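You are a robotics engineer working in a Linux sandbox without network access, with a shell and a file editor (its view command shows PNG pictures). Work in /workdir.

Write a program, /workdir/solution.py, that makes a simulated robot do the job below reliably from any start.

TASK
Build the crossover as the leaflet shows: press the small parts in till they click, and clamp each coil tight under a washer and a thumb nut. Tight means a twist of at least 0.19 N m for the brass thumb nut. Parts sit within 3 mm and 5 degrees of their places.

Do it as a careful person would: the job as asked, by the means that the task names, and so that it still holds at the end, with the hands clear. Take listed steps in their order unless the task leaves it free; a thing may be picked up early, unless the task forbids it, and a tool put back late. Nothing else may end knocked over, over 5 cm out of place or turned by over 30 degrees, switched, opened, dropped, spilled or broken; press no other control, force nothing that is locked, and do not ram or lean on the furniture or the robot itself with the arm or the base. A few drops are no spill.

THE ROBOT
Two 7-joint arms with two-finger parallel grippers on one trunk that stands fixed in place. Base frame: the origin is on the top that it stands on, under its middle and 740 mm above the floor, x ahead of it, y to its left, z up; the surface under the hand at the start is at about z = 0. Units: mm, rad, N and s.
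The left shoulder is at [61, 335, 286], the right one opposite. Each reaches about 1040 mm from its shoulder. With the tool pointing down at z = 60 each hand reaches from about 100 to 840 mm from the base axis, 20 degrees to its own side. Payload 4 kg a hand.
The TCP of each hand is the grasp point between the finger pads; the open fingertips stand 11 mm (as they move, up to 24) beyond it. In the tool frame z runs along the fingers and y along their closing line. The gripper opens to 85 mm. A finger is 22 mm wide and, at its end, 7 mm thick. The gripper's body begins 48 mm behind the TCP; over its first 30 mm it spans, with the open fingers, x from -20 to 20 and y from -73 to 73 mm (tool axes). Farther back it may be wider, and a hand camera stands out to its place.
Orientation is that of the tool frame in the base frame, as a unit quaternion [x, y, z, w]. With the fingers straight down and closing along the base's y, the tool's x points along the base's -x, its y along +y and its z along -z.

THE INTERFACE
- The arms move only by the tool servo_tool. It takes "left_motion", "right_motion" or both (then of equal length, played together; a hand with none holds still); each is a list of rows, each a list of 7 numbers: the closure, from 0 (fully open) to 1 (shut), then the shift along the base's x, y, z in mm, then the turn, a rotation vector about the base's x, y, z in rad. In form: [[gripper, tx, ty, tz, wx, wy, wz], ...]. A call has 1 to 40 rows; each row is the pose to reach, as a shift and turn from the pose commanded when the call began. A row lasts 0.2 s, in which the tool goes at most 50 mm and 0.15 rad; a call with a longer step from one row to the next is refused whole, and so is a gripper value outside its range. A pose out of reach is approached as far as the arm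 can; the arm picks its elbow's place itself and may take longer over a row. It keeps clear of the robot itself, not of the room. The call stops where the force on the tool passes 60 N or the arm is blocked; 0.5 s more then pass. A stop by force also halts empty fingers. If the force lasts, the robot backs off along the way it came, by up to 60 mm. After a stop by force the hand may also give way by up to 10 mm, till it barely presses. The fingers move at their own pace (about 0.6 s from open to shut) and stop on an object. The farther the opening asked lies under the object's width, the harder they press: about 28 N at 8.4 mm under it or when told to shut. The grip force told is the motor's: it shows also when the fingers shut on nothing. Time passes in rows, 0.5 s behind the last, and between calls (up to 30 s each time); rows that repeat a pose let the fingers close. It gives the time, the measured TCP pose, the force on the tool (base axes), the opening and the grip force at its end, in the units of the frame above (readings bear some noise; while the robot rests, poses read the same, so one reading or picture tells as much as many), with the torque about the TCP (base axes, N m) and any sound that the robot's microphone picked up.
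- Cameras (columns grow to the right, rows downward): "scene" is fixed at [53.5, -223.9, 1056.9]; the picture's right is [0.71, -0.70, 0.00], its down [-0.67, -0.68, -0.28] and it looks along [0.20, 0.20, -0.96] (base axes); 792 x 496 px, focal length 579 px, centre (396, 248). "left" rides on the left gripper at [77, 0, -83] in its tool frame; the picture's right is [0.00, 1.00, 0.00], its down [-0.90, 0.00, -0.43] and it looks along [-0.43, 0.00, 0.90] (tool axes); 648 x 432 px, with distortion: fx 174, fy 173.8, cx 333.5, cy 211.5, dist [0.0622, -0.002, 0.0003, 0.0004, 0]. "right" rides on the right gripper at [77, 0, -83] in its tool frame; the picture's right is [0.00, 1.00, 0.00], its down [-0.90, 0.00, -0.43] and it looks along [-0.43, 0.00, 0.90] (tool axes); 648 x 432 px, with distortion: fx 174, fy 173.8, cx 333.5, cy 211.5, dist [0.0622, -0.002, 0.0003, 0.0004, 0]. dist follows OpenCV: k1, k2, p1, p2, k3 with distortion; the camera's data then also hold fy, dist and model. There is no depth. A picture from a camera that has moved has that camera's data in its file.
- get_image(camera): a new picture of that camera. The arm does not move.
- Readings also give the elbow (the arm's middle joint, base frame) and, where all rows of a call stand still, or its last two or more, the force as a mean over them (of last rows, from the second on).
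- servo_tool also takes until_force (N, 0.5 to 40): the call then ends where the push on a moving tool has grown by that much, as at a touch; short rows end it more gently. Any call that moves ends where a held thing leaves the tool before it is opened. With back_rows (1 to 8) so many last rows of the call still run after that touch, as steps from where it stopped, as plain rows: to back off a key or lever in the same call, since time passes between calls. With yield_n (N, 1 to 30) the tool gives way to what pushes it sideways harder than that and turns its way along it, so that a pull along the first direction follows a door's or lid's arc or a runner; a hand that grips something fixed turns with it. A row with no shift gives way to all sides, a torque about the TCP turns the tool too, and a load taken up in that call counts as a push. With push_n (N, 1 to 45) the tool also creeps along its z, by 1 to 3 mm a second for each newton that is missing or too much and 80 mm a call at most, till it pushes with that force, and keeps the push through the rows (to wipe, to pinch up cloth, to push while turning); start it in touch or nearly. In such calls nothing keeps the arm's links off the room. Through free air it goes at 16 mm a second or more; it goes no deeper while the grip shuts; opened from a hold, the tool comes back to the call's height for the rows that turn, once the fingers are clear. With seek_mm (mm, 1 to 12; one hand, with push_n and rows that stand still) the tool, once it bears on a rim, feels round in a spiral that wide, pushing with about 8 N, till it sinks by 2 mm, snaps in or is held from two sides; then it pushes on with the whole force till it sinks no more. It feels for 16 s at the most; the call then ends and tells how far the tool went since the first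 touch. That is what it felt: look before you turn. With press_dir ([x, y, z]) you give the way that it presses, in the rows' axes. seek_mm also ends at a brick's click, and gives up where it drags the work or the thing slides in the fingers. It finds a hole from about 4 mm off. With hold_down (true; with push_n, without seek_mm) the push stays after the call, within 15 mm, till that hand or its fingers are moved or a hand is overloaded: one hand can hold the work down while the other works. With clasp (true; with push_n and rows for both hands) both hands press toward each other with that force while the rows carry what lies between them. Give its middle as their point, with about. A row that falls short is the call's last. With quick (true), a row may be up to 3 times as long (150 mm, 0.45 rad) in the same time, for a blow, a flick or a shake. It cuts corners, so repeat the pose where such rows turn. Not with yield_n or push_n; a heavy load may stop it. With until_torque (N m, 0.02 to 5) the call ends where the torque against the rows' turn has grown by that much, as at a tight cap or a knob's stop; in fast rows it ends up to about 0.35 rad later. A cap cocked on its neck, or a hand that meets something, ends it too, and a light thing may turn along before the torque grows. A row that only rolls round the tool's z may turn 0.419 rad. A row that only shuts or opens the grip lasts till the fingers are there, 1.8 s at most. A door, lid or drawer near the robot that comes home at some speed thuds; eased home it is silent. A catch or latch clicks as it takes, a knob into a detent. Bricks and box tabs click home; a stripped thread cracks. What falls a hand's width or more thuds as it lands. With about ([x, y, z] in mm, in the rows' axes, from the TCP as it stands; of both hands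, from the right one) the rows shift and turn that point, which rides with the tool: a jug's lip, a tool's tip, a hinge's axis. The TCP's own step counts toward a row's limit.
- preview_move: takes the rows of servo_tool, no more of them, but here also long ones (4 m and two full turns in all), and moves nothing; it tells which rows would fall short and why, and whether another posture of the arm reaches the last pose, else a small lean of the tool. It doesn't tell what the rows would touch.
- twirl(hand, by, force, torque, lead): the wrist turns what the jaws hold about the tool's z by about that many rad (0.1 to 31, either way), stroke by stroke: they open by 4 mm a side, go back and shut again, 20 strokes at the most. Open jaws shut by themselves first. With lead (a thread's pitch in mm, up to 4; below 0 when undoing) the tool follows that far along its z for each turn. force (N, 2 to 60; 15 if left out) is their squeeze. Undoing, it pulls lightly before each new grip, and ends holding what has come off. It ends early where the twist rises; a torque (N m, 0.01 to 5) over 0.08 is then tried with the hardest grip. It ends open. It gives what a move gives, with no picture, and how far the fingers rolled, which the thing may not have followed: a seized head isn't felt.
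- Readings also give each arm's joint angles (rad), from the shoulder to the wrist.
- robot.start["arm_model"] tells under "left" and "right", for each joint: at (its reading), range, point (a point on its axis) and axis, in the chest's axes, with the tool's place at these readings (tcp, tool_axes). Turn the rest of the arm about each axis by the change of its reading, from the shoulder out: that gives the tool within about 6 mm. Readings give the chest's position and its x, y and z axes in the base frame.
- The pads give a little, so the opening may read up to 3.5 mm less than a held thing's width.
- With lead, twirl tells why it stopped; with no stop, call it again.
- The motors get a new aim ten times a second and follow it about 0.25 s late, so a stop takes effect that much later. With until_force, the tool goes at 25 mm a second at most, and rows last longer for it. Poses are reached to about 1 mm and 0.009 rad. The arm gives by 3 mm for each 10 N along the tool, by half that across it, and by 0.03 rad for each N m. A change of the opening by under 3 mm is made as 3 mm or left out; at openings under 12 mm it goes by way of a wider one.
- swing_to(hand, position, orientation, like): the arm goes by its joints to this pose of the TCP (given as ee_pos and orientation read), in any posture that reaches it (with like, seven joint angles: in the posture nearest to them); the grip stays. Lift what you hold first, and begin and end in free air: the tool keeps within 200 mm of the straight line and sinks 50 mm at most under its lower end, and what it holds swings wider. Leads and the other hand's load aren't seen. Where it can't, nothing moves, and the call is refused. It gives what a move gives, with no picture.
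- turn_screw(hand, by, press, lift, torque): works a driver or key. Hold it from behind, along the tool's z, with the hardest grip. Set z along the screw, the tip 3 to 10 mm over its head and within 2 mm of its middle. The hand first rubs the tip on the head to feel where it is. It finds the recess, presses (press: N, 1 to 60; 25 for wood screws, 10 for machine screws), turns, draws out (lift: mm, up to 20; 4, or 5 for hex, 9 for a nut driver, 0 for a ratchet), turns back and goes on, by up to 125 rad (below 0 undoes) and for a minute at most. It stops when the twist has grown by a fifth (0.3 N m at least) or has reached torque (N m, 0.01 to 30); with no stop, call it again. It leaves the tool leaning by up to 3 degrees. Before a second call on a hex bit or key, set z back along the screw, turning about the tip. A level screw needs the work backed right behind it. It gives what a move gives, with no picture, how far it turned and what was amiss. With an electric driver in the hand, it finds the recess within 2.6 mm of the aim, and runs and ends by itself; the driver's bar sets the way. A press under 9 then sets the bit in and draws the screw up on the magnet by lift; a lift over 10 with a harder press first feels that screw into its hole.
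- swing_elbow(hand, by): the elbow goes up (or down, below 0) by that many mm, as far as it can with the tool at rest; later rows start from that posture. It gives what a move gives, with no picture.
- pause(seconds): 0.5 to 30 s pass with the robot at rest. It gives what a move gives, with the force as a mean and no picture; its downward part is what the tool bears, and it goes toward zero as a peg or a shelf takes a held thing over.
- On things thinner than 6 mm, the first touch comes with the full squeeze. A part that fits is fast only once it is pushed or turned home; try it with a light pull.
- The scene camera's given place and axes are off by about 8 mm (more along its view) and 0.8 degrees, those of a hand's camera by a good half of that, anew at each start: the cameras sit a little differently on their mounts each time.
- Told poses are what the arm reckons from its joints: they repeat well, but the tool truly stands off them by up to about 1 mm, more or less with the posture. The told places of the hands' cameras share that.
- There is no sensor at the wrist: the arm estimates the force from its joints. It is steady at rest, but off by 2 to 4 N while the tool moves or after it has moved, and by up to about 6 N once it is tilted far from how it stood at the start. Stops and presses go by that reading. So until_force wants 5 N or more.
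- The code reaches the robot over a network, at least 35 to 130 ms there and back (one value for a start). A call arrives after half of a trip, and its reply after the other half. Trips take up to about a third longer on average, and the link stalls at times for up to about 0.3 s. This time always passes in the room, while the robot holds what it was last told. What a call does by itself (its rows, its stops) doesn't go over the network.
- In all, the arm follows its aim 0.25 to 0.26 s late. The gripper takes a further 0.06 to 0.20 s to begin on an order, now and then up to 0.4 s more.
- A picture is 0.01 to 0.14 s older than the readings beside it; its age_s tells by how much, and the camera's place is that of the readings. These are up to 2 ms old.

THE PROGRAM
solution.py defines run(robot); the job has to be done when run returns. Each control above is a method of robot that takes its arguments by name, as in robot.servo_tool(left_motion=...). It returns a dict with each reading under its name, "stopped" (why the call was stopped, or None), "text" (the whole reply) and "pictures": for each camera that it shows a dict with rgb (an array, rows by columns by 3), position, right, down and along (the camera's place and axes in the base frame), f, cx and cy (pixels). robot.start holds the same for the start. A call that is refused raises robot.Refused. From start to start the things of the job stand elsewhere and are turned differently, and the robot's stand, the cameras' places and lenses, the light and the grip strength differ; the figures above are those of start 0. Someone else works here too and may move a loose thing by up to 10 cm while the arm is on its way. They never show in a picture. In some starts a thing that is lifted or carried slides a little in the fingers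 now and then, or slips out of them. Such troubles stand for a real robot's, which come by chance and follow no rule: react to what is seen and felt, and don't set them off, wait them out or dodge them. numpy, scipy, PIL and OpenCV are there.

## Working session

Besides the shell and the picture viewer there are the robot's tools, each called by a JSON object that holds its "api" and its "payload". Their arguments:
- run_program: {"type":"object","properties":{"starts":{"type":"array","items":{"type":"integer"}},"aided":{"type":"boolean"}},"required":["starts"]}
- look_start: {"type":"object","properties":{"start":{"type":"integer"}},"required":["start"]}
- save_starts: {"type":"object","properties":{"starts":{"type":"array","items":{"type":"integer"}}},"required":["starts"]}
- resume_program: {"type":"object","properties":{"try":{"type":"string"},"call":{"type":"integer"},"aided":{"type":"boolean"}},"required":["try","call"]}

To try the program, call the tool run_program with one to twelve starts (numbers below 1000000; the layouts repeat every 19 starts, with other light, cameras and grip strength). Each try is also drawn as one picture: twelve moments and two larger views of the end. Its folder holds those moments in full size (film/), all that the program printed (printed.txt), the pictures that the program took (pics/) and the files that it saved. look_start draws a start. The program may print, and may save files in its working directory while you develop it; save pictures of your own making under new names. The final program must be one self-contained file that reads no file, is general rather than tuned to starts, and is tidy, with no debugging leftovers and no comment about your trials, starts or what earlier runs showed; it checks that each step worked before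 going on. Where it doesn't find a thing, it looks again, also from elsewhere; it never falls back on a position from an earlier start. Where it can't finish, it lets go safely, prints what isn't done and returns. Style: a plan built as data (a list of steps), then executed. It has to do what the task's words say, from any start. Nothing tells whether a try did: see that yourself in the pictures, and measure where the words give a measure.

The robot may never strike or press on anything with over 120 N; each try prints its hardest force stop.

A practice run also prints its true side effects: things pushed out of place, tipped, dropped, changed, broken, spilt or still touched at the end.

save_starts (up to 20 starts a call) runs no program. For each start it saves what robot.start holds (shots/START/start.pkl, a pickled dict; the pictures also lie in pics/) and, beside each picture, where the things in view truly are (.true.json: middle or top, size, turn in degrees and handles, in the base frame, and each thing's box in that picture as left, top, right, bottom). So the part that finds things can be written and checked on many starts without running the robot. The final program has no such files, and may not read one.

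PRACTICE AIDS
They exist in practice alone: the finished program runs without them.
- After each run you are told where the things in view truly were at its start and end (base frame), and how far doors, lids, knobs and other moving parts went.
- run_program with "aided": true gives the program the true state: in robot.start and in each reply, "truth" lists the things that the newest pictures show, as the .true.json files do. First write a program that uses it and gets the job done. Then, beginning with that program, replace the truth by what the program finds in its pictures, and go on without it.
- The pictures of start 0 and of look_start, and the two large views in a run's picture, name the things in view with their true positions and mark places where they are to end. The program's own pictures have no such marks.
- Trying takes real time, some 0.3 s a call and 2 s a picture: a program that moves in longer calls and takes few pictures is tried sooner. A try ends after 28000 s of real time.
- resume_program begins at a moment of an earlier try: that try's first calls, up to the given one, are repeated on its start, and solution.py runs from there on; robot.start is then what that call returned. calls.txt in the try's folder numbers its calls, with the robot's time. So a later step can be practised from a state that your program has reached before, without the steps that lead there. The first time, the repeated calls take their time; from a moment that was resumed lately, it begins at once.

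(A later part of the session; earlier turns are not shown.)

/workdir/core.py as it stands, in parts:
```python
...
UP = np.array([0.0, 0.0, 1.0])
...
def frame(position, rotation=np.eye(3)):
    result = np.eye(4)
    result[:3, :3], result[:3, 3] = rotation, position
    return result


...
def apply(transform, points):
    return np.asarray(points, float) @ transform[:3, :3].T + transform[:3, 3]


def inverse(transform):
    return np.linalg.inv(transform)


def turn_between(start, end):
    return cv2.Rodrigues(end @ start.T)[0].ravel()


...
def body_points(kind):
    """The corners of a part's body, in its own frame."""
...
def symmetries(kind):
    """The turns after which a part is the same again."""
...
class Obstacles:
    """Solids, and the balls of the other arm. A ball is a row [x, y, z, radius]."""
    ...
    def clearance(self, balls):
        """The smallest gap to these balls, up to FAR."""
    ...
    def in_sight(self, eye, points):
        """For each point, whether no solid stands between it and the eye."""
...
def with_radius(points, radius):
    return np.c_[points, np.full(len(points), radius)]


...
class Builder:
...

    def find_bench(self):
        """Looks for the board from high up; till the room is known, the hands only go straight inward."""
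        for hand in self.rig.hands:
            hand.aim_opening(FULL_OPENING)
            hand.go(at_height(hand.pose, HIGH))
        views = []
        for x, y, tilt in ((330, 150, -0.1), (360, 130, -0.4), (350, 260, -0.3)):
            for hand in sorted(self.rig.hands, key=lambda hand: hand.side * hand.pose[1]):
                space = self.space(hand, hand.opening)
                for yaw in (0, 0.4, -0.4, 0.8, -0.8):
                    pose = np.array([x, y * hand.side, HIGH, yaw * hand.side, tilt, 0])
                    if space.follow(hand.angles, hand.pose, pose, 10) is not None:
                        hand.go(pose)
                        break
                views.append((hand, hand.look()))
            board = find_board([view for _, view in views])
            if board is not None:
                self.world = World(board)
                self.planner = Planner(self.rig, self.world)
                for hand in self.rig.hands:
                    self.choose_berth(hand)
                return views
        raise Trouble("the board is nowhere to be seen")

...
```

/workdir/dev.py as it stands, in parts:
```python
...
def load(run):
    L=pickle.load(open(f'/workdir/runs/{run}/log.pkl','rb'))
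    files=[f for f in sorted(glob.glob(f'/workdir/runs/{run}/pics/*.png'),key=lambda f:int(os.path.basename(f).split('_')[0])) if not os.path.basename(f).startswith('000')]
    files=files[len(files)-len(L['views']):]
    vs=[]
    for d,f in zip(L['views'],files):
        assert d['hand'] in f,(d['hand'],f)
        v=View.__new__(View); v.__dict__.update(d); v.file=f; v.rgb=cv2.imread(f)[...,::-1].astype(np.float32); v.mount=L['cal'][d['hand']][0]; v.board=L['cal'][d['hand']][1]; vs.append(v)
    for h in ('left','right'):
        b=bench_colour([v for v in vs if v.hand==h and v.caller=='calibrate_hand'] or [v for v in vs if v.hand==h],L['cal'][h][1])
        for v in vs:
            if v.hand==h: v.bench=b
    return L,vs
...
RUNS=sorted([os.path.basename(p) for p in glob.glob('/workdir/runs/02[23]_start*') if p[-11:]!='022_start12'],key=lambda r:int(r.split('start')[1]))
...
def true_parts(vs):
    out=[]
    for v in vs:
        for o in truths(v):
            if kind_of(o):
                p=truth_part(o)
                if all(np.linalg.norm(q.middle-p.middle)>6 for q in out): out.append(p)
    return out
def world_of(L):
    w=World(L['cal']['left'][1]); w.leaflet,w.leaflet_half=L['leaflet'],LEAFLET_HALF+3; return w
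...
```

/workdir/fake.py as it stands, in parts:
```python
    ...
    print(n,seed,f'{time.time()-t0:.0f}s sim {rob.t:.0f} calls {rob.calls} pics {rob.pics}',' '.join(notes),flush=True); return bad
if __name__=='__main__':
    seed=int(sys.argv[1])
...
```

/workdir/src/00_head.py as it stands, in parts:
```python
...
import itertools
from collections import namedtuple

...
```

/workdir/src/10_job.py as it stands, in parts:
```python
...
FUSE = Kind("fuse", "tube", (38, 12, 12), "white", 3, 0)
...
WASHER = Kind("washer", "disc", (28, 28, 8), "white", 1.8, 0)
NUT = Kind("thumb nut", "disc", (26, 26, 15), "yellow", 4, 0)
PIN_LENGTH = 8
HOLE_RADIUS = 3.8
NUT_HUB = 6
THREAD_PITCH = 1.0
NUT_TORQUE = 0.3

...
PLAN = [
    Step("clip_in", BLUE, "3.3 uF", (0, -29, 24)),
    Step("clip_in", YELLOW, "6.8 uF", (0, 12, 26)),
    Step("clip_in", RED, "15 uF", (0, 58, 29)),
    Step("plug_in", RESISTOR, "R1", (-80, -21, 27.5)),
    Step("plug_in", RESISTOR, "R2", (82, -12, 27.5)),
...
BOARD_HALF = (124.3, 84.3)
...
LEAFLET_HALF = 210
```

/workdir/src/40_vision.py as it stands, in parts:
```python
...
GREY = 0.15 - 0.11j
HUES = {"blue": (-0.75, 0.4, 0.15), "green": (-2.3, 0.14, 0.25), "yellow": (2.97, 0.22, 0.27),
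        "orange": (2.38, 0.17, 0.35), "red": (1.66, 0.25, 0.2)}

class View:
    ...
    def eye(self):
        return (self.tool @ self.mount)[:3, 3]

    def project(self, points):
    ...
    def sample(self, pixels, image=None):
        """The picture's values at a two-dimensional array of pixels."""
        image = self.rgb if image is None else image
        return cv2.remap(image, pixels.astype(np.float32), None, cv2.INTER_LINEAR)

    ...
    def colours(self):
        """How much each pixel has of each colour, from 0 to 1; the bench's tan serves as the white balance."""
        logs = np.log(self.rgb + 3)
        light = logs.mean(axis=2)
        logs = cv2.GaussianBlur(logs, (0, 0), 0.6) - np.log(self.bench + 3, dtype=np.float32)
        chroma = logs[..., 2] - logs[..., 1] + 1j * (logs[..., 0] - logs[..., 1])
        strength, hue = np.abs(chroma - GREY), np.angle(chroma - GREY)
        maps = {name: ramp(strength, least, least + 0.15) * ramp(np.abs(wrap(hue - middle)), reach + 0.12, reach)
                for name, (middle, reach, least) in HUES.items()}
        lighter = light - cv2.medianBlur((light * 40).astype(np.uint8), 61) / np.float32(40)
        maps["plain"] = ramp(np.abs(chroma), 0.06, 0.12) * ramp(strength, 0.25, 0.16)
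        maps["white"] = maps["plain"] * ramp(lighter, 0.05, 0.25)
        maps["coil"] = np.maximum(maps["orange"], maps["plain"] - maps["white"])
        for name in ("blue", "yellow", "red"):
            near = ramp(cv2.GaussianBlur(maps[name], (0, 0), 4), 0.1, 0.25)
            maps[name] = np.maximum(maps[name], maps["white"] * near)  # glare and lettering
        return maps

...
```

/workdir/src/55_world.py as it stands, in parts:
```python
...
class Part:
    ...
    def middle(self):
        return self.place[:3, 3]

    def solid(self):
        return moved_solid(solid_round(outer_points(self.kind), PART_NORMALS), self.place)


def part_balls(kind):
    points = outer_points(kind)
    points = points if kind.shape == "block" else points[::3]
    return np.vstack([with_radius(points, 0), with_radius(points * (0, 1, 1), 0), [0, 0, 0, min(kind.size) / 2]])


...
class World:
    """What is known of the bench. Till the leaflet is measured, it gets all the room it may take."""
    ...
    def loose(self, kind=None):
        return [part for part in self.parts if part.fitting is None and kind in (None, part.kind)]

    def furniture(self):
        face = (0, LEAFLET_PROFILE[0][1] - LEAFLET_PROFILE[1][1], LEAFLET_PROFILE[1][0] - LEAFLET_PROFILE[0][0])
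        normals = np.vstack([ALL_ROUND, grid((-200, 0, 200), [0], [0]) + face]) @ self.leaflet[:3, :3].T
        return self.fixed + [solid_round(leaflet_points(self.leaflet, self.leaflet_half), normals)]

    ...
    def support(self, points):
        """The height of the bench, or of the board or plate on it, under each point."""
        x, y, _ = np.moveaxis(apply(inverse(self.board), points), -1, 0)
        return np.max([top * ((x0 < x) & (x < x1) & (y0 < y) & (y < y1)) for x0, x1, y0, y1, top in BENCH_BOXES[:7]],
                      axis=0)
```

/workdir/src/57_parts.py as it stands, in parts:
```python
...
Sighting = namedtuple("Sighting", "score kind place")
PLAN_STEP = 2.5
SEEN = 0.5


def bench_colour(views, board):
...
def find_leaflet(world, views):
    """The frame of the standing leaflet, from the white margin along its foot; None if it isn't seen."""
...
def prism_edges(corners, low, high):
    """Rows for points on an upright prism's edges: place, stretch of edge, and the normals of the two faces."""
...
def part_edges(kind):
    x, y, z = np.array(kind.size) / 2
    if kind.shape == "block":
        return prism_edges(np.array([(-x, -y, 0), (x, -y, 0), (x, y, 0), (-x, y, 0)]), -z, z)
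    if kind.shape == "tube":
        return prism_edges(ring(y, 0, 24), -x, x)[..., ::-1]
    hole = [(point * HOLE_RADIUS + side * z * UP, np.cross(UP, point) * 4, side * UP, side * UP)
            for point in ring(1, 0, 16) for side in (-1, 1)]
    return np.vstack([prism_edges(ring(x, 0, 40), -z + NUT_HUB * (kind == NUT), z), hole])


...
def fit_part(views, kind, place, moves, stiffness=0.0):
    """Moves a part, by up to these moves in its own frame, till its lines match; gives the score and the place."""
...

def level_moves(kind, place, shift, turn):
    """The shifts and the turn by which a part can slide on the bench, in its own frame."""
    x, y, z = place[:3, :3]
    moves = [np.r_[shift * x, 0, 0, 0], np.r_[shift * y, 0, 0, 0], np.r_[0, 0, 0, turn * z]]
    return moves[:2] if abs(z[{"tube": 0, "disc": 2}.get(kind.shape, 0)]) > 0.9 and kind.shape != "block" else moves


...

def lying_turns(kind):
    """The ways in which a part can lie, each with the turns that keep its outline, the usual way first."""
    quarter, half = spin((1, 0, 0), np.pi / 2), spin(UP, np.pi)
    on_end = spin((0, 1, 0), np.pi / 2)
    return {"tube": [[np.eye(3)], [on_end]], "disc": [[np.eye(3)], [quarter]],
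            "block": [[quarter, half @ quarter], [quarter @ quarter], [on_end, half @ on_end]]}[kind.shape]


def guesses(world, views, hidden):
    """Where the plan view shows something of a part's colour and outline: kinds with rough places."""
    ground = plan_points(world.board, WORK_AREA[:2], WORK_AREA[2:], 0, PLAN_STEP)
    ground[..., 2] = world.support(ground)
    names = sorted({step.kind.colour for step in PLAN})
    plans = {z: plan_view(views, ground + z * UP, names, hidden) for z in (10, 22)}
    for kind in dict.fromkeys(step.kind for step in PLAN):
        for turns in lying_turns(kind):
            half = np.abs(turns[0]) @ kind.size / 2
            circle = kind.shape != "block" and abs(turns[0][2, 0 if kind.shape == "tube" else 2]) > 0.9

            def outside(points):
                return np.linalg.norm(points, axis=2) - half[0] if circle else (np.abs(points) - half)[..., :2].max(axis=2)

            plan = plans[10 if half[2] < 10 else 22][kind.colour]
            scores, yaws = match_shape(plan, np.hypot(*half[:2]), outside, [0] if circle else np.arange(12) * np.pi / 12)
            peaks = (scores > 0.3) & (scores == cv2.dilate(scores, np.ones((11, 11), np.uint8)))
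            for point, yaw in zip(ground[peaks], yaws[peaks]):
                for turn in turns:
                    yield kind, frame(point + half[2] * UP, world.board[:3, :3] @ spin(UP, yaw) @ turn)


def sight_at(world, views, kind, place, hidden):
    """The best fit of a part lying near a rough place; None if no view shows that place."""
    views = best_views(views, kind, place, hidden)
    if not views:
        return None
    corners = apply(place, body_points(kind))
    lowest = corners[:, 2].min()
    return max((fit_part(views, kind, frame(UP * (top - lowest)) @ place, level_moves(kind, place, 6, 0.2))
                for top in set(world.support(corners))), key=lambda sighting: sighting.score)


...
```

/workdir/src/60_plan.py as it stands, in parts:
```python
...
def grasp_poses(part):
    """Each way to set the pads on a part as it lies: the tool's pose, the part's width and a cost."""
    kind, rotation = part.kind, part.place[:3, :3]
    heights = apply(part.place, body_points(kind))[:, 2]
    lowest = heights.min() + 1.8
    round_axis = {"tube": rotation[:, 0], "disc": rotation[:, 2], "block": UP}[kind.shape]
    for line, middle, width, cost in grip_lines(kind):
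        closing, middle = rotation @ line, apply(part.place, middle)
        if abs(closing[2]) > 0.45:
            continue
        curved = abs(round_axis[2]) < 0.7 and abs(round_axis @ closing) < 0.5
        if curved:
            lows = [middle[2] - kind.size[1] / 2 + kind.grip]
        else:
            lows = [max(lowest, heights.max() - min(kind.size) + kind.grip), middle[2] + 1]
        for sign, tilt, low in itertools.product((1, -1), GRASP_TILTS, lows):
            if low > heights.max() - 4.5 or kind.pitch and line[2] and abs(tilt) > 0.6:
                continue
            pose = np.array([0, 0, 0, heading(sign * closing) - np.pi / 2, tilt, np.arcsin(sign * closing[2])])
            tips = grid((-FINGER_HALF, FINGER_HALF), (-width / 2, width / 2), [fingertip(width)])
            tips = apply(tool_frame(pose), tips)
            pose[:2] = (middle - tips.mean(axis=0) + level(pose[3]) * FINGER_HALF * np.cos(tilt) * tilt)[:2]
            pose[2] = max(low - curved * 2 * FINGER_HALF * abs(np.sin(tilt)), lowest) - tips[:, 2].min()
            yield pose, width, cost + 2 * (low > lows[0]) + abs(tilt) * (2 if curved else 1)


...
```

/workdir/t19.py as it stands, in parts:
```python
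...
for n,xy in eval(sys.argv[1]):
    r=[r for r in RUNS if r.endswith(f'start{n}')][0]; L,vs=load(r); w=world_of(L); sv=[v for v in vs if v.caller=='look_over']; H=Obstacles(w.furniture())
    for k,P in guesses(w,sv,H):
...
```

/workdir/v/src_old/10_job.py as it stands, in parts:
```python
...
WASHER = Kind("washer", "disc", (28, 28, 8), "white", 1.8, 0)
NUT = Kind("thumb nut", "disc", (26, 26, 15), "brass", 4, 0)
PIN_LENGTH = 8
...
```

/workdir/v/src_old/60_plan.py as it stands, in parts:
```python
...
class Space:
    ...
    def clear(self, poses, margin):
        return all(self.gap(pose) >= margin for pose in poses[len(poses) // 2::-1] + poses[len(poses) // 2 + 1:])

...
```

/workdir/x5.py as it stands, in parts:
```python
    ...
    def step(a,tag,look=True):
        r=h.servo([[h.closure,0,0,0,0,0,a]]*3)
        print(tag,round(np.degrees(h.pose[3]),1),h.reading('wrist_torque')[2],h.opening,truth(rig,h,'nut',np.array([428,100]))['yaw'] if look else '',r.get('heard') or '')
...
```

```bash
cd /workdir && python3 - <<'E'
s=open('src/40_vision.py').read()
old=s[s.index('        for name in ("blue", "yellow", "red"):'):s.index('        return maps')]
s=s.replace(old,'''        for name, reach in (("blue", 9), ("yellow", 9), ("red", 9), ("brass", 25)):
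            near = cv2.dilate(cv2.blur(maps[name], (3, 3)), np.ones((reach, reach), np.uint8))
            maps[name] = np.maximum(maps[name], np.minimum(near, maps["white"]))  # glare and lettering
''').replace('''"yellow": (2.97, 0.22, 0.27),
        "orange"''','''"yellow": (3.0, 0.2, 0.27),
        "brass": (2.92, 0.24, 0.22), "orange"''')
open('src/40_vision.py','w').write(s)
s=open('src/10_job.py').read()
s=s.replace('(26, 26, 15), "yellow"','(26, 26, 15), "brass"').replace("NUT_HUB = 6\n","NUT_HUB = 6\nFUSE_CAP = 8\n")
open('src/10_job.py','w').write(s)

s=open('src/57_parts.py').read()
s=s.replace('''        return prism_edges(ring(y, 0, 24), -x, x)[..., ::-1]
''','''        bands = [(point * y + side * (x - FUSE_CAP) * UP, np.cross(UP, point) * 2, point, point)
                 for point in ring(1, 0, 24) for side in (-1, 1) if kind == FUSE]
        return np.array([*prism_edges(ring(y, 0, 24), -x, x), *bands])[..., ::-1]
''')
s=s.replace("PLAN_STEP = 2.5\nSEEN = 0.5\n","PLAN_STEP = 2.5\nSTILL_THERE, SEEN, UNSEEN = 0.3, 0.42, 0.65  # scores that keep a known part, add a new one, outrank one out of view\nODD = 0.12  # what it costs a sighting to lie in an unusual way\n")
a=s.index('def level_moves'); b=s.index('def lying_turns')
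s=s[:a]+'''def round_axis(kind):
    return {"tube": np.array([1.0, 0, 0]), "disc": UP, "block": np.zeros(3)}[kind.shape]


def moves_of(kind, axes, shifts, turns):
    """Shifts along and turns about these axes in a part's frame, without those that wouldn't show."""
    moves = [np.r_[by * axis, 0, 0, 0] for axis, by in zip(axes, shifts) if by]
    return moves + [np.r_[0, 0, 0, by * axis] for axis, by in zip(axes, turns) if by and abs(axis @ round_axis(kind)) < 0.9]


def best_views(views, kind, place, hidden):
    """The few views that show a part at this place best."""
    corners, ranked = apply(place, body_points(kind)), []
    for view in views:
        way = view.eye - place[:3, 3]
        share, detail = view.sample(view.project(corners)[None], view.open_mask).mean(), way[2] / (way @ way)
        if share > 0.6 and detail > 1 / 650 and hidden.in_sight(view.eye, place[None, :3, 3] + 8 * UP)[0]:
            ranked.append((share ** 3 * detail, view))
    ranked.sort(key=lambda pair: -pair[0])
    return [view for rank, view in ranked[:3] if rank > 0.3 * ranked[0][0]]


'''+s[b:]
s=s.replace('''circle = kind.shape != "block" and abs(turns[0][2, 0 if kind.shape == "tube" else 2]) > 0.9''','''circle = abs(turns[0][2] @ round_axis(kind)) > 0.9''')
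s=s.replace("peaks = (scores > 0.3)","peaks = (scores > 0.35)")
s=s[:s.index('def sight_at')]+'''def fit_lying(views, kind, place, height):
    """Fits a part that lies as given, but with its lowest corner at this height."""
    place = frame(UP * (height - apply(place, body_points(kind))[:, 2].min())) @ place
    return fit_part(views, kind, place, moves_of(kind, place[:3, :3], (6, 6, 0), (0, 0, 0.2)))[1]


def fit_leaning(views, kind, place, height):
    """Fits a part that has one end or side up on something, and its lowest corner at this height."""
    for _ in range(2):
        moves = moves_of(kind, place[:3, :3], (5, 5, 0), (0, 0, 0)) + moves_of(kind, np.eye(3), (0, 0, 0), [0.3] * 3)
        place = fit_part(views, kind, place, moves)[1]
        ray = place[:3, 3] - views[0].eye
        place = frame(ray / ray[2] * (height - apply(place, body_points(kind))[:, 2].min())) @ place
    return place


def rate(views, kind, place):
    """How surely a part lies there. The views may disagree by the little that the arms misjudge."""
    moves = moves_of(kind, place[:3, :3], (2, 2, 0), (0, 0, 0))
    score = np.average([fit_part([view], kind, place, moves)[0] for view in views], weights=(3, 2, 1)[:len(views)])
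    usual = abs(place[2, :3] @ lying_turns(kind)[0][0][2]) > 0.985
    return score - ODD * (not (usual or kind.shape == "tube" and abs(place[2, 0]) < 0.15))


def sight_at(world, views, kind, place, hidden):
    """The best fit of a part that lies near a rough place; None if no view shows that place."""
    views = best_views(views, kind, place, hidden)
    if not views:
        return None
    heights = set(world.support(apply(place, body_points(kind))))
    places = [fit_lying(views, kind, place, height) for height in heights]
    if len(heights) > 1 or np.all(np.abs(apply(inverse(world.board), place[:3, 3])[:2]) < BOARD_HALF):
        places.append(fit_leaning(views, kind, frame(5 * UP) @ places[0], min(heights)))
    return max((Sighting(rate(views, kind, place), kind, place) for place in places), key=lambda seen: seen.score)


def overlaps(part, others):
    core = with_radius(apply(part.place, part_balls(part.kind)[:, :3] * 0.6), 0)
    return any(np.linalg.norm(other.middle - part.middle) < 60 and Obstacles([other.solid()]).clearance(core) < 0
               for other in others)


def update_parts(world, views):
    """Takes in what these views show: known parts are followed, missing ones struck out and new ones added."""
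    fitted = [part for part in world.parts if part.fitting]
    hidden = Obstacles(world.furniture() + [part.solid() for part in fitted])
    found = []
    for part in world.loose():
        seen = sight_at(world, views, part.kind, part.place, hidden)
        if seen is None:
            found.append((UNSEEN, part))
        elif seen.score > STILL_THERE:
            part.place = seen.place
            found.append((seen.score + 0.04, part))
    for kind, place in guesses(world, views, hidden):
        seen = hidden.clearance(np.r_[place[:3, 3], 0][None]) > 2 and sight_at(world, views, kind, place, hidden)
        if seen and seen.score > SEEN and hidden.clearance(np.r_[seen.place[:3, 3], 0][None]) > 2:
            found.append((seen.score, Part(kind, seen.place)))
    world.parts = fitted
    for score, part in sorted(found, key=lambda pair: -pair[0]):
        if part.kind in world.missing() and not overlaps(part, world.parts):
            world.parts.append(part)
'''
open('src/57_parts.py','w').write(s)
s=open('src/55_world.py').read()
s=s.replace('''    def furniture(self):''','''    def missing(self):
        return Counter(step.kind for step in PLAN) - Counter(part.kind for part in self.parts)

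    def furniture(self):''')
open('src/55_world.py','w').write(s)
s=open('src/00_head.py').read()
s=s.replace("import namedtuple","import Counter, namedtuple"); open('src/00_head.py','w').write(s)
s=open('src/60_plan.py').read()
s=s.replace('''    round_axis = {"tube": rotation[:, 0], "disc": rotation[:, 2], "block": UP}[kind.shape]
''','''    axis = rotation @ round_axis(kind)
''').replace("curved = abs(round_axis[2]) < 0.7 and abs(round_axis @ closing) < 0.5","curved = axis.any() and abs(axis[2]) < 0.7 and abs(axis @ closing) < 0.5")
open('src/60_plan.py','w').write(s)
E
./build.sh && cat > t15.py <<'E'
from dev import *
import time
def err(s,p):
    d=inverse(p.place)@s.place; k=p.kind
    a=np.degrees(np.arccos(np.clip(abs(d[0,0]),0,1))) if k.shape=='tube' else np.degrees(np.arccos(np.clip(abs(d[2,2]),0,1))) if k.shape=='disc' else min(np.degrees(np.linalg.norm(turn_between((d@y)[:3,:3],np.eye(3)))) for y in symmetries(k))
    return s.place[:3,3]-p.middle,a
S=[]; _s=core.sight_at
def spy(*a):
    s=_s(*a)
    if s: S.append(s)
    return s
core.sight_at=spy
def report(r,w,T,t):
    good=[];bad=[]; used=set(); H=Obstacles(w.furniture())
    for q in w.parts:
        sc=max([s.score for s in S if s.place is q.place],default=9)
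        p=min(T,key=lambda p:np.linalg.norm(p.middle-q.middle)); d,a=err(q,p)
        if p.kind==q.kind and np.linalg.norm(d)<15:
            used.add(id(p)); rv=max([(s.score,s.kind.name,s.place[2,:3]) for s in S if np.linalg.norm(s.place[:3,3]-p.middle)<15 and (s.kind!=q.kind or err(s,p)[1]>25)],default=(0,''),key=lambda t:t[0])
            good.append((sc,np.linalg.norm(d),a,sc-rv[0]))
            if np.linalg.norm(d)>3 or a>5 or sc<.5 or sc-rv[0]<.06: bad.append(f'   {q.kind.name} {sc:.2f} rival {rv[0]:.2f} {rv[1:]} d {d} a {a:.0f} at {p.middle}')
        else: bad.append(f'   FALSE {q.kind.name} {sc:.2f} at B{apply(inverse(w.board),q.middle).round()} near {p.kind.name} {np.linalg.norm(d):.0f}')
    bad+=[f'   MISSED {p.kind.name} {p.middle}' for p in T if id(p) not in used and p.middle[2]<70]
    gh=[s for s in S if not overlaps(Part(s.kind,s.place),w.parts) and H.clearance(np.r_[s.place[:3,3],0][None])>2]
    gh=sorted(gh,key=lambda s:-s.score)[:2]
    g=np.array(good); print(r,len(w.parts),len(S),f'{time.time()-t:.1f}s min {g[:,0].min():.2f} med {np.median(g,axis=0)} ghosts',*[f'{s.kind.name[:6]} {s.score:.2f} {apply(inverse(w.board),s.place[:3,3]).round()}' for s in gh]); print('\n'.join(bad)) if bad else 0
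if __name__=='__main__':
  for r in [RUNS[int(a)] for a in sys.argv[1:]] or RUNS:
    L,vs=load(r); w=world_of(L); t=time.time(); sv=[v for v in vs if v.caller=='look_over']; S.clear()
    w.leaflet=find_leaflet(World(w.board),[v for v in vs if v.caller in('find_bench','calibrate_hand')]); w.leaflet_half=LEAFLET_HALF+6; t=time.time()
    update_parts(w,sv); report(r,w,true_parts(sv),t)
E
cat > p15.sh <<'E'
(python3 t15.py 0 1 2 3 4 5 6 7 8 > v/c1.txt & python3 t15.py 9 10 11 12 13 14 15 16 > v/c2.txt; wait; cat v/c1.txt v/c2.txt)
E
bash p15.sh
```

```text
Traceback (most recent call last):
  File "/workdir/t15.py", line 31, in <module>
    update_parts(w,sv); report(r,w,true_parts(sv),t)
    ~~~~~~~~~~~~^^^^^^
  File "/workdir/core.py", line 1074, in update_parts
    seen = hidden.clearance(np.r_[place[:3, 3], 0][None]) > 2 and sight_at(world, views, kind, place, hidden)
                                                                  ~~~~~~~~^^^^^^^^^^^^^^^^^^^^^^^^^^^^^^^^^^^
  File "/workdir/t15.py", line 9, in spy
    s=_s(*a)
  File "/workdir/core.py", line 1052, in sight_at
    return max((Sighting(rate(views, kind, place), kind, place) for place in places), key=lambda seen: seen.score)
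  File "/workdir/core.py", line 1052, in <genexpr>
    return max((Sighting(rate(views, kind, place), kind, place) for place in places), key=lambda seen: seen.score)
                         ~~~~^^^^^^^^^^^^^^^^^^^^
  File "/workdir/core.py", line 1037, in rate
    moves = moves_of(kind, place[:3, :3], (2, 2, 0), (0, 0, 0))
                           ~~~~~^^^^^^^^
TypeError: tuple indices must be integers or slices, not tuple
Traceback (most recent call last):
  File "/workdir/t15.py", line 31, in <module>
    update_parts(w,sv); report(r,w,true_parts(sv),t)
    ~~~~~~~~~~~~^^^^^^
  File "/workdir/core.py", line 1074, in update_parts
    seen = hidden.clearance(np.r_[place[:3, 3], 0][None]) > 2 and sight_at(world, views, kind, place, hidden)
                                                                  ~~~~~~~~^^^^^^^^^^^^^^^^^^^^^^^^^^^^^^^^^^^
  File "/workdir/t15.py", line 9, in spy
    s=_s(*a)
  File "/workdir/core.py", line 1052, in sight_at
    return max((Sighting(rate(views, kind, place), kind, place) for place in places), key=lambda seen: seen.score)
  File "/workdir/core.py", line 1052, in <genexpr>
    return max((Sighting(rate(views, kind, place), kind, place) for place in places), key=lambda seen: seen.score)
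                         ~~~~^^^^^^^^^^^^^^^^^^^^
  File "/workdir/core.py", line 1037, in rate
    moves = moves_of(kind, place[:3, :3], (2, 2, 0), (0, 0, 0))
                           ~~~~~^^^^^^^^
TypeError: tuple indices must be integers or slices, not tuple
```

```bash
cd /workdir && wc -l src/* && cat build.sh && cat src/00_head.py src/10_job.py src/20_geom.py
```

```text
   15 src/00_head.py
   63 src/10_job.py
  198 src/20_geom.py
  116 src/30_arm.py
  193 src/40_vision.py
  157 src/50_hand.py
   66 src/55_world.py
  272 src/57_parts.py
  279 src/60_plan.py
  357 src/70_build.py
 1716 total
#!/bin/bash
# build.sh [extra files...]: solution.py = the sources, then the extras
cd /workdir; cat src/[0-9]*.py > core.py; cat core.py "$@" > solution.py; python3 -c "import ast;ast.parse(open('solution.py').read())"
"""Builds the loudspeaker crossover that the leaflet shows.

The hand cameras find the board, calibrate themselves on its print and find the loose parts.
Every path is tried on a model of the arm and the bench before it is driven. Units: mm, rad, N.
"""
import functools
import itertools
from collections import Counter, namedtuple

import cv2
import numpy as np
from scipy.optimize import least_squares
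from scipy.spatial.distance import cdist
from scipy.spatial.transform import Rotation

# ---------------------------------------------------------------- the job

# A part's own frame: x along it, z up as it sits on the board, the origin in its body's middle.
# grip is how far the fingertips stay above its underside; pitch is the spacing of its pins.
Kind = namedtuple("Kind", "name shape size colour grip pitch")
BLUE = Kind("blue capacitor", "tube", (30, 16, 16), "blue", 5, 0)
YELLOW = Kind("yellow capacitor", "tube", (38, 20, 20), "yellow", 7, 0)
RED = Kind("red capacitor", "tube", (46, 26, 26), "red", 9, 0)
FUSE = Kind("fuse", "tube", (38, 12, 12), "white", 3, 0)
RESISTOR = Kind("resistor", "block", (48, 13, 13), "white", 1.8, 36)
PLUG = Kind("terminal plug", "block", (27, 15, 18), "green", 1.8, 14)
LARGE_COIL = Kind("large coil", "disc", (54, 54, 26), "coil", 9, 0)
SMALL_COIL = Kind("small coil", "disc", (42, 42, 20), "coil", 6, 0)
WASHER = Kind("washer", "disc", (28, 28, 8), "white", 1.8, 0)
NUT = Kind("thumb nut", "disc", (26, 26, 15), "brass", 4, 0)
PIN_LENGTH = 8
HOLE_RADIUS = 3.8
NUT_HUB = 6
FUSE_CAP = 8
THREAD_PITCH = 1.0
NUT_TORQUE = 0.3

# The leaflet's steps. A seat is the middle of the fitted part in the board's frame: x to the
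# right as the print reads, y away from the reader, z above the bench.
Step = namedtuple("Step", "action kind fitting seat")
PLAN = [
    Step("clip_in", BLUE, "3.3 uF", (0, -29, 24)),
    Step("clip_in", YELLOW, "6.8 uF", (0, 12, 26)),
    Step("clip_in", RED, "15 uF", (0, 58, 29)),
    Step("plug_in", RESISTOR, "R1", (-80, -21, 27.5)),
    Step("plug_in", RESISTOR, "R2", (82, -12, 27.5)),
    Step("clip_in", FUSE, "2 A", (82, -58, 22)),
    Step("plug_in", PLUG, "IN", (-80, -64, 30)),
    Step("plug_in", PLUG, "OUT", (0, -67, 30)),
    Step("slide_on", LARGE_COIL, "left stud", (-80, 38, 25)),
    Step("slide_on", SMALL_COIL, "right stud", (82, 44, 22)),
    Step("slide_on", WASHER, "left stud", (-80, 38, 42)),
    Step("slide_on", WASHER, "right stud", (82, 44, 36)),
    Step("screw_on", NUT, "left stud", (-80, 38, 53.5)),
    Step("screw_on", NUT, "right stud", (82, 44, 47.5)),
]

# The board's drawing, and the fixed things of its bench, in the board's frame.
BOARD_TOP = 12
BOARD_HALF = (124.3, 84.3)
PRINTED_RINGS = [(-79.3, 37.45, 28.3), (81.35, 43.5, 22.4)]
FITTING_TOPS = {"3.3 uF": 27, "6.8 uF": 28, "15 uF": 31, "2 A": 27, "R1": 21, "R2": 21, "IN": 21, "OUT": 21,
                "left stud": 53, "right stud": 47}
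PLATE = (190, 350, -115, 115, 12)
BENCH_BOXES = [  # x from, x to, y from, y to, top
    (-125, 125, -85, 85, BOARD_TOP),
    (-140, -92, -100, -54, 9), (92, 140, -100, -54, 9),
    (-140, -92, 54, 100, 9), (92, 140, 54, 100, 9),
    PLATE,
    (434, 586, -140, 140, 12), (449, 600, -135, 135, 96),  # the next job's rack and its boards
    (575, 1500, 145, 400, 280), (620, 1500, -130, 145, 40),
    (-720, -540, -100, 400, 60), (-1500, -720, -100, 400, 280),  # the next bench's tray and tools
    (-3000, 3000, 350, 1000, 3000),  # the wall
]
WORK_AREA = (-520, 450, -420, 345)
LEAFLET_PROFILE = [(-96.5, 0), (38, 265), (66, 265), (96.5, 0)]
LEAFLET_HALF = 210

# ---------------------------------------------------------------- geometry

UP = np.array([0.0, 0.0, 1.0])
FINGERS_DOWN = np.diag([-1.0, 1.0, -1.0])


def spin(axis, angle):
    """The rotation matrix for a turn about a unit axis."""
    return cv2.Rodrigues(np.multiply(axis, float(angle)))[0]


def frame(position, rotation=np.eye(3)):
    result = np.eye(4)
    result[:3, :3], result[:3, 3] = rotation, position
    return result


def level_frame(x, y, z, yaw):
    return frame((x, y, z), spin(UP, yaw))


def nudge(change):
    """A frame from a shift and a rotation vector."""
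    return frame(change[:3], cv2.Rodrigues(np.array(change[3:6], float))[0])


def apply(transform, points):
    return np.asarray(points, float) @ transform[:3, :3].T + transform[:3, 3]


def inverse(transform):
    return np.linalg.inv(transform)


def turn_between(start, end):
    return cv2.Rodrigues(end @ start.T)[0].ravel()


def wrap(angle):
    return (angle + np.pi) % (2 * np.pi) - np.pi


def unit(vector):
    return vector / np.linalg.norm(vector, axis=-1, keepdims=True)


def ramp(values, zero, one):
    return np.clip((values - zero) / (one - zero), 0, 1)


def heading(vector):
    return np.arctan2(vector[1], vector[0])


def level(angle):
    return np.array([np.cos(angle), np.sin(angle), 0.0])


def tool_frame(pose):
    """A tool pose is [x, y, z, yaw, tilt, roll]; a positive tilt leans the hand to its camera's side."""
    turn = spin(UP, pose[3]) @ spin((1, 0, 0), pose[5]) @ spin((0, -1, 0), pose[4])
    return frame(pose[:3], turn @ FINGERS_DOWN)


def tool_pose(transform):
    yaw, roll, pitch = Rotation.from_matrix(transform[:3, :3] @ FINGERS_DOWN).as_euler("ZXY")
    return np.r_[transform[:3, 3], yaw, -pitch, roll]


def at_height(pose, z):
    return np.r_[pose[:2], z, pose[3:]]


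def raised(pose, by):
    return at_height(pose, pose[2] + by)


def backed(pose, by):
    return np.r_[pose[:3] - by * tool_frame(pose)[:3, 2], pose[3:]]


def facing_like(pose, other):
    """The same pose, with its yaw told within half a turn of the other's."""
    return np.r_[pose[:3], other[3] + wrap(pose[3] - other[3]), pose[4:]]


def between(waypoints, step=22.0, turn=0.13):
    """Closely spaced poses along the waypoints, without the first."""
    poses = []
    for start, end in zip(waypoints, waypoints[1:]):
        change = end - start
        count = np.ceil(max(np.linalg.norm(change[:3]) / step, np.linalg.norm(change[3:]) / turn, 1))
        poses += [start + change * f for f in np.arange(1, count + 1) / count]
    return poses


def grid(*axes):
    return np.array(list(itertools.product(*axes)), float)


def ring(radius, z, count=32):
    angles = np.arange(count) * 2 * np.pi / count
    return np.c_[radius * np.cos(angles), radius * np.sin(angles), np.full(count, z)]


@functools.cache
def body_points(kind):
    """The corners of a part's body, in its own frame."""
    half = np.array(kind.size) / 2
    if kind.shape == "block":
        return grid(*[(-h, h) for h in half])
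    if kind.shape == "disc":
        return np.vstack([ring(half[0], z, 48) for z in (-half[2], half[2])])
    return np.vstack([ring(half[1], x, 24) for x in (-half[0], half[0])])[:, ::-1]


@functools.cache
def symmetries(kind):
    """The turns after which a part is the same again."""
    if kind.shape == "disc":
        flips = (0,) if kind == NUT else (0, 2)
        turns = grid(flips, np.arange(16) / 4)
    else:
        turns = grid(range(4) if kind.shape == "tube" else [0], (0, 2))
    return [frame((0, 0, 0), spin(UP, b) @ spin((1, 0, 0), a)) for a, b in turns * np.pi / 2]


def pin_points(kind, out=PIN_LENGTH):
    return grid((-kind.pitch / 2, kind.pitch / 2), [0], [-kind.size[2] / 2 - out])


def outer_points(kind):
    return np.vstack([body_points(kind), pin_points(kind)]) if kind.pitch else body_points(kind)


# A solid is convex: rows [normal, offset], each at most the distance to it.

def solid_round(points, normals):
    normals = unit(np.asarray(normals, float))
    return np.c_[normals, -(np.asarray(points) @ normals.T).max(axis=0)]


def moved_solid(solid, transform):
    return solid @ inverse(transform)


ALL_ROUND = np.array([n for n in grid(*[(-1, 0, 1)] * 3) if n.any()])


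def box_solid(x0, x1, y0, y1, top, bottom=-50):
    return solid_round(grid((x0, x1), (y0, y1), (bottom, top)), ALL_ROUND)


def column_solid(x, y, radius, top):
    points = np.vstack([ring(radius, z) for z in (-50, top)]) + (x, y, 0)
    return solid_round(points, np.vstack([ring(1, 0, 16), ring(1, 1, 8), [UP]]))


class Obstacles:
    """Solids, and the balls of the other arm. A ball is a row [x, y, z, radius]."""
    FAR = 60.0

    def __init__(self, solids, balls=None):
        self.planes, self.balls = np.vstack(solids), balls
        self.counts = np.array([len(solid) for solid in solids])
        self.starts = np.cumsum(self.counts) - self.counts

    def clearance(self, balls):
        """The smallest gap to these balls, up to FAR."""
        middles, radii, normals = balls[:, :3], balls[:, 3:], self.planes[:, :3]
        low, high = (middles - radii).min(axis=0), (middles + radii).max(axis=0)
        bounds = (normals @ (high + low) - np.abs(normals) @ (high - low)) / 2 + self.planes[:, 3]
        near = np.maximum.reduceat(bounds, self.starts) < self.FAR
        gap = self.FAR
        if near.any():
            planes, counts = self.planes[np.repeat(near, self.counts)], self.counts[near]
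            sides = middles @ planes[:, :3].T + planes[:, 3]
            gap = min(gap, (np.maximum.reduceat(sides, np.cumsum(counts) - counts, axis=1) - radii).min())
        if self.balls is not None:
            gap = min(gap, (cdist(middles, self.balls[:, :3]) - radii - self.balls[:, 3]).min())
        return gap

    def in_sight(self, eye, points):
        """For each point, whether no solid stands between it and the eye."""
        start, end = self.planes @ np.r_[eye, 1], points @ self.planes[:, :3].T + self.planes[:, 3]
        share = start / (start - end + 1e-9)
        enters = np.maximum.reduceat(np.where(start > 0, np.where(end < 0, share, 2), 0), self.starts, axis=1)
        leaves = np.minimum.reduceat(np.where((start <= 0) & (end > 0), share, 1), self.starts, axis=1)
        return (enters >= leaves).all(axis=1)


def with_radius(points, radius):
    return np.c_[points, np.full(len(points), radius)]


def moved_balls(balls, transform):
    return np.c_[apply(transform, balls[:, :3]), balls[:, 3]]
```

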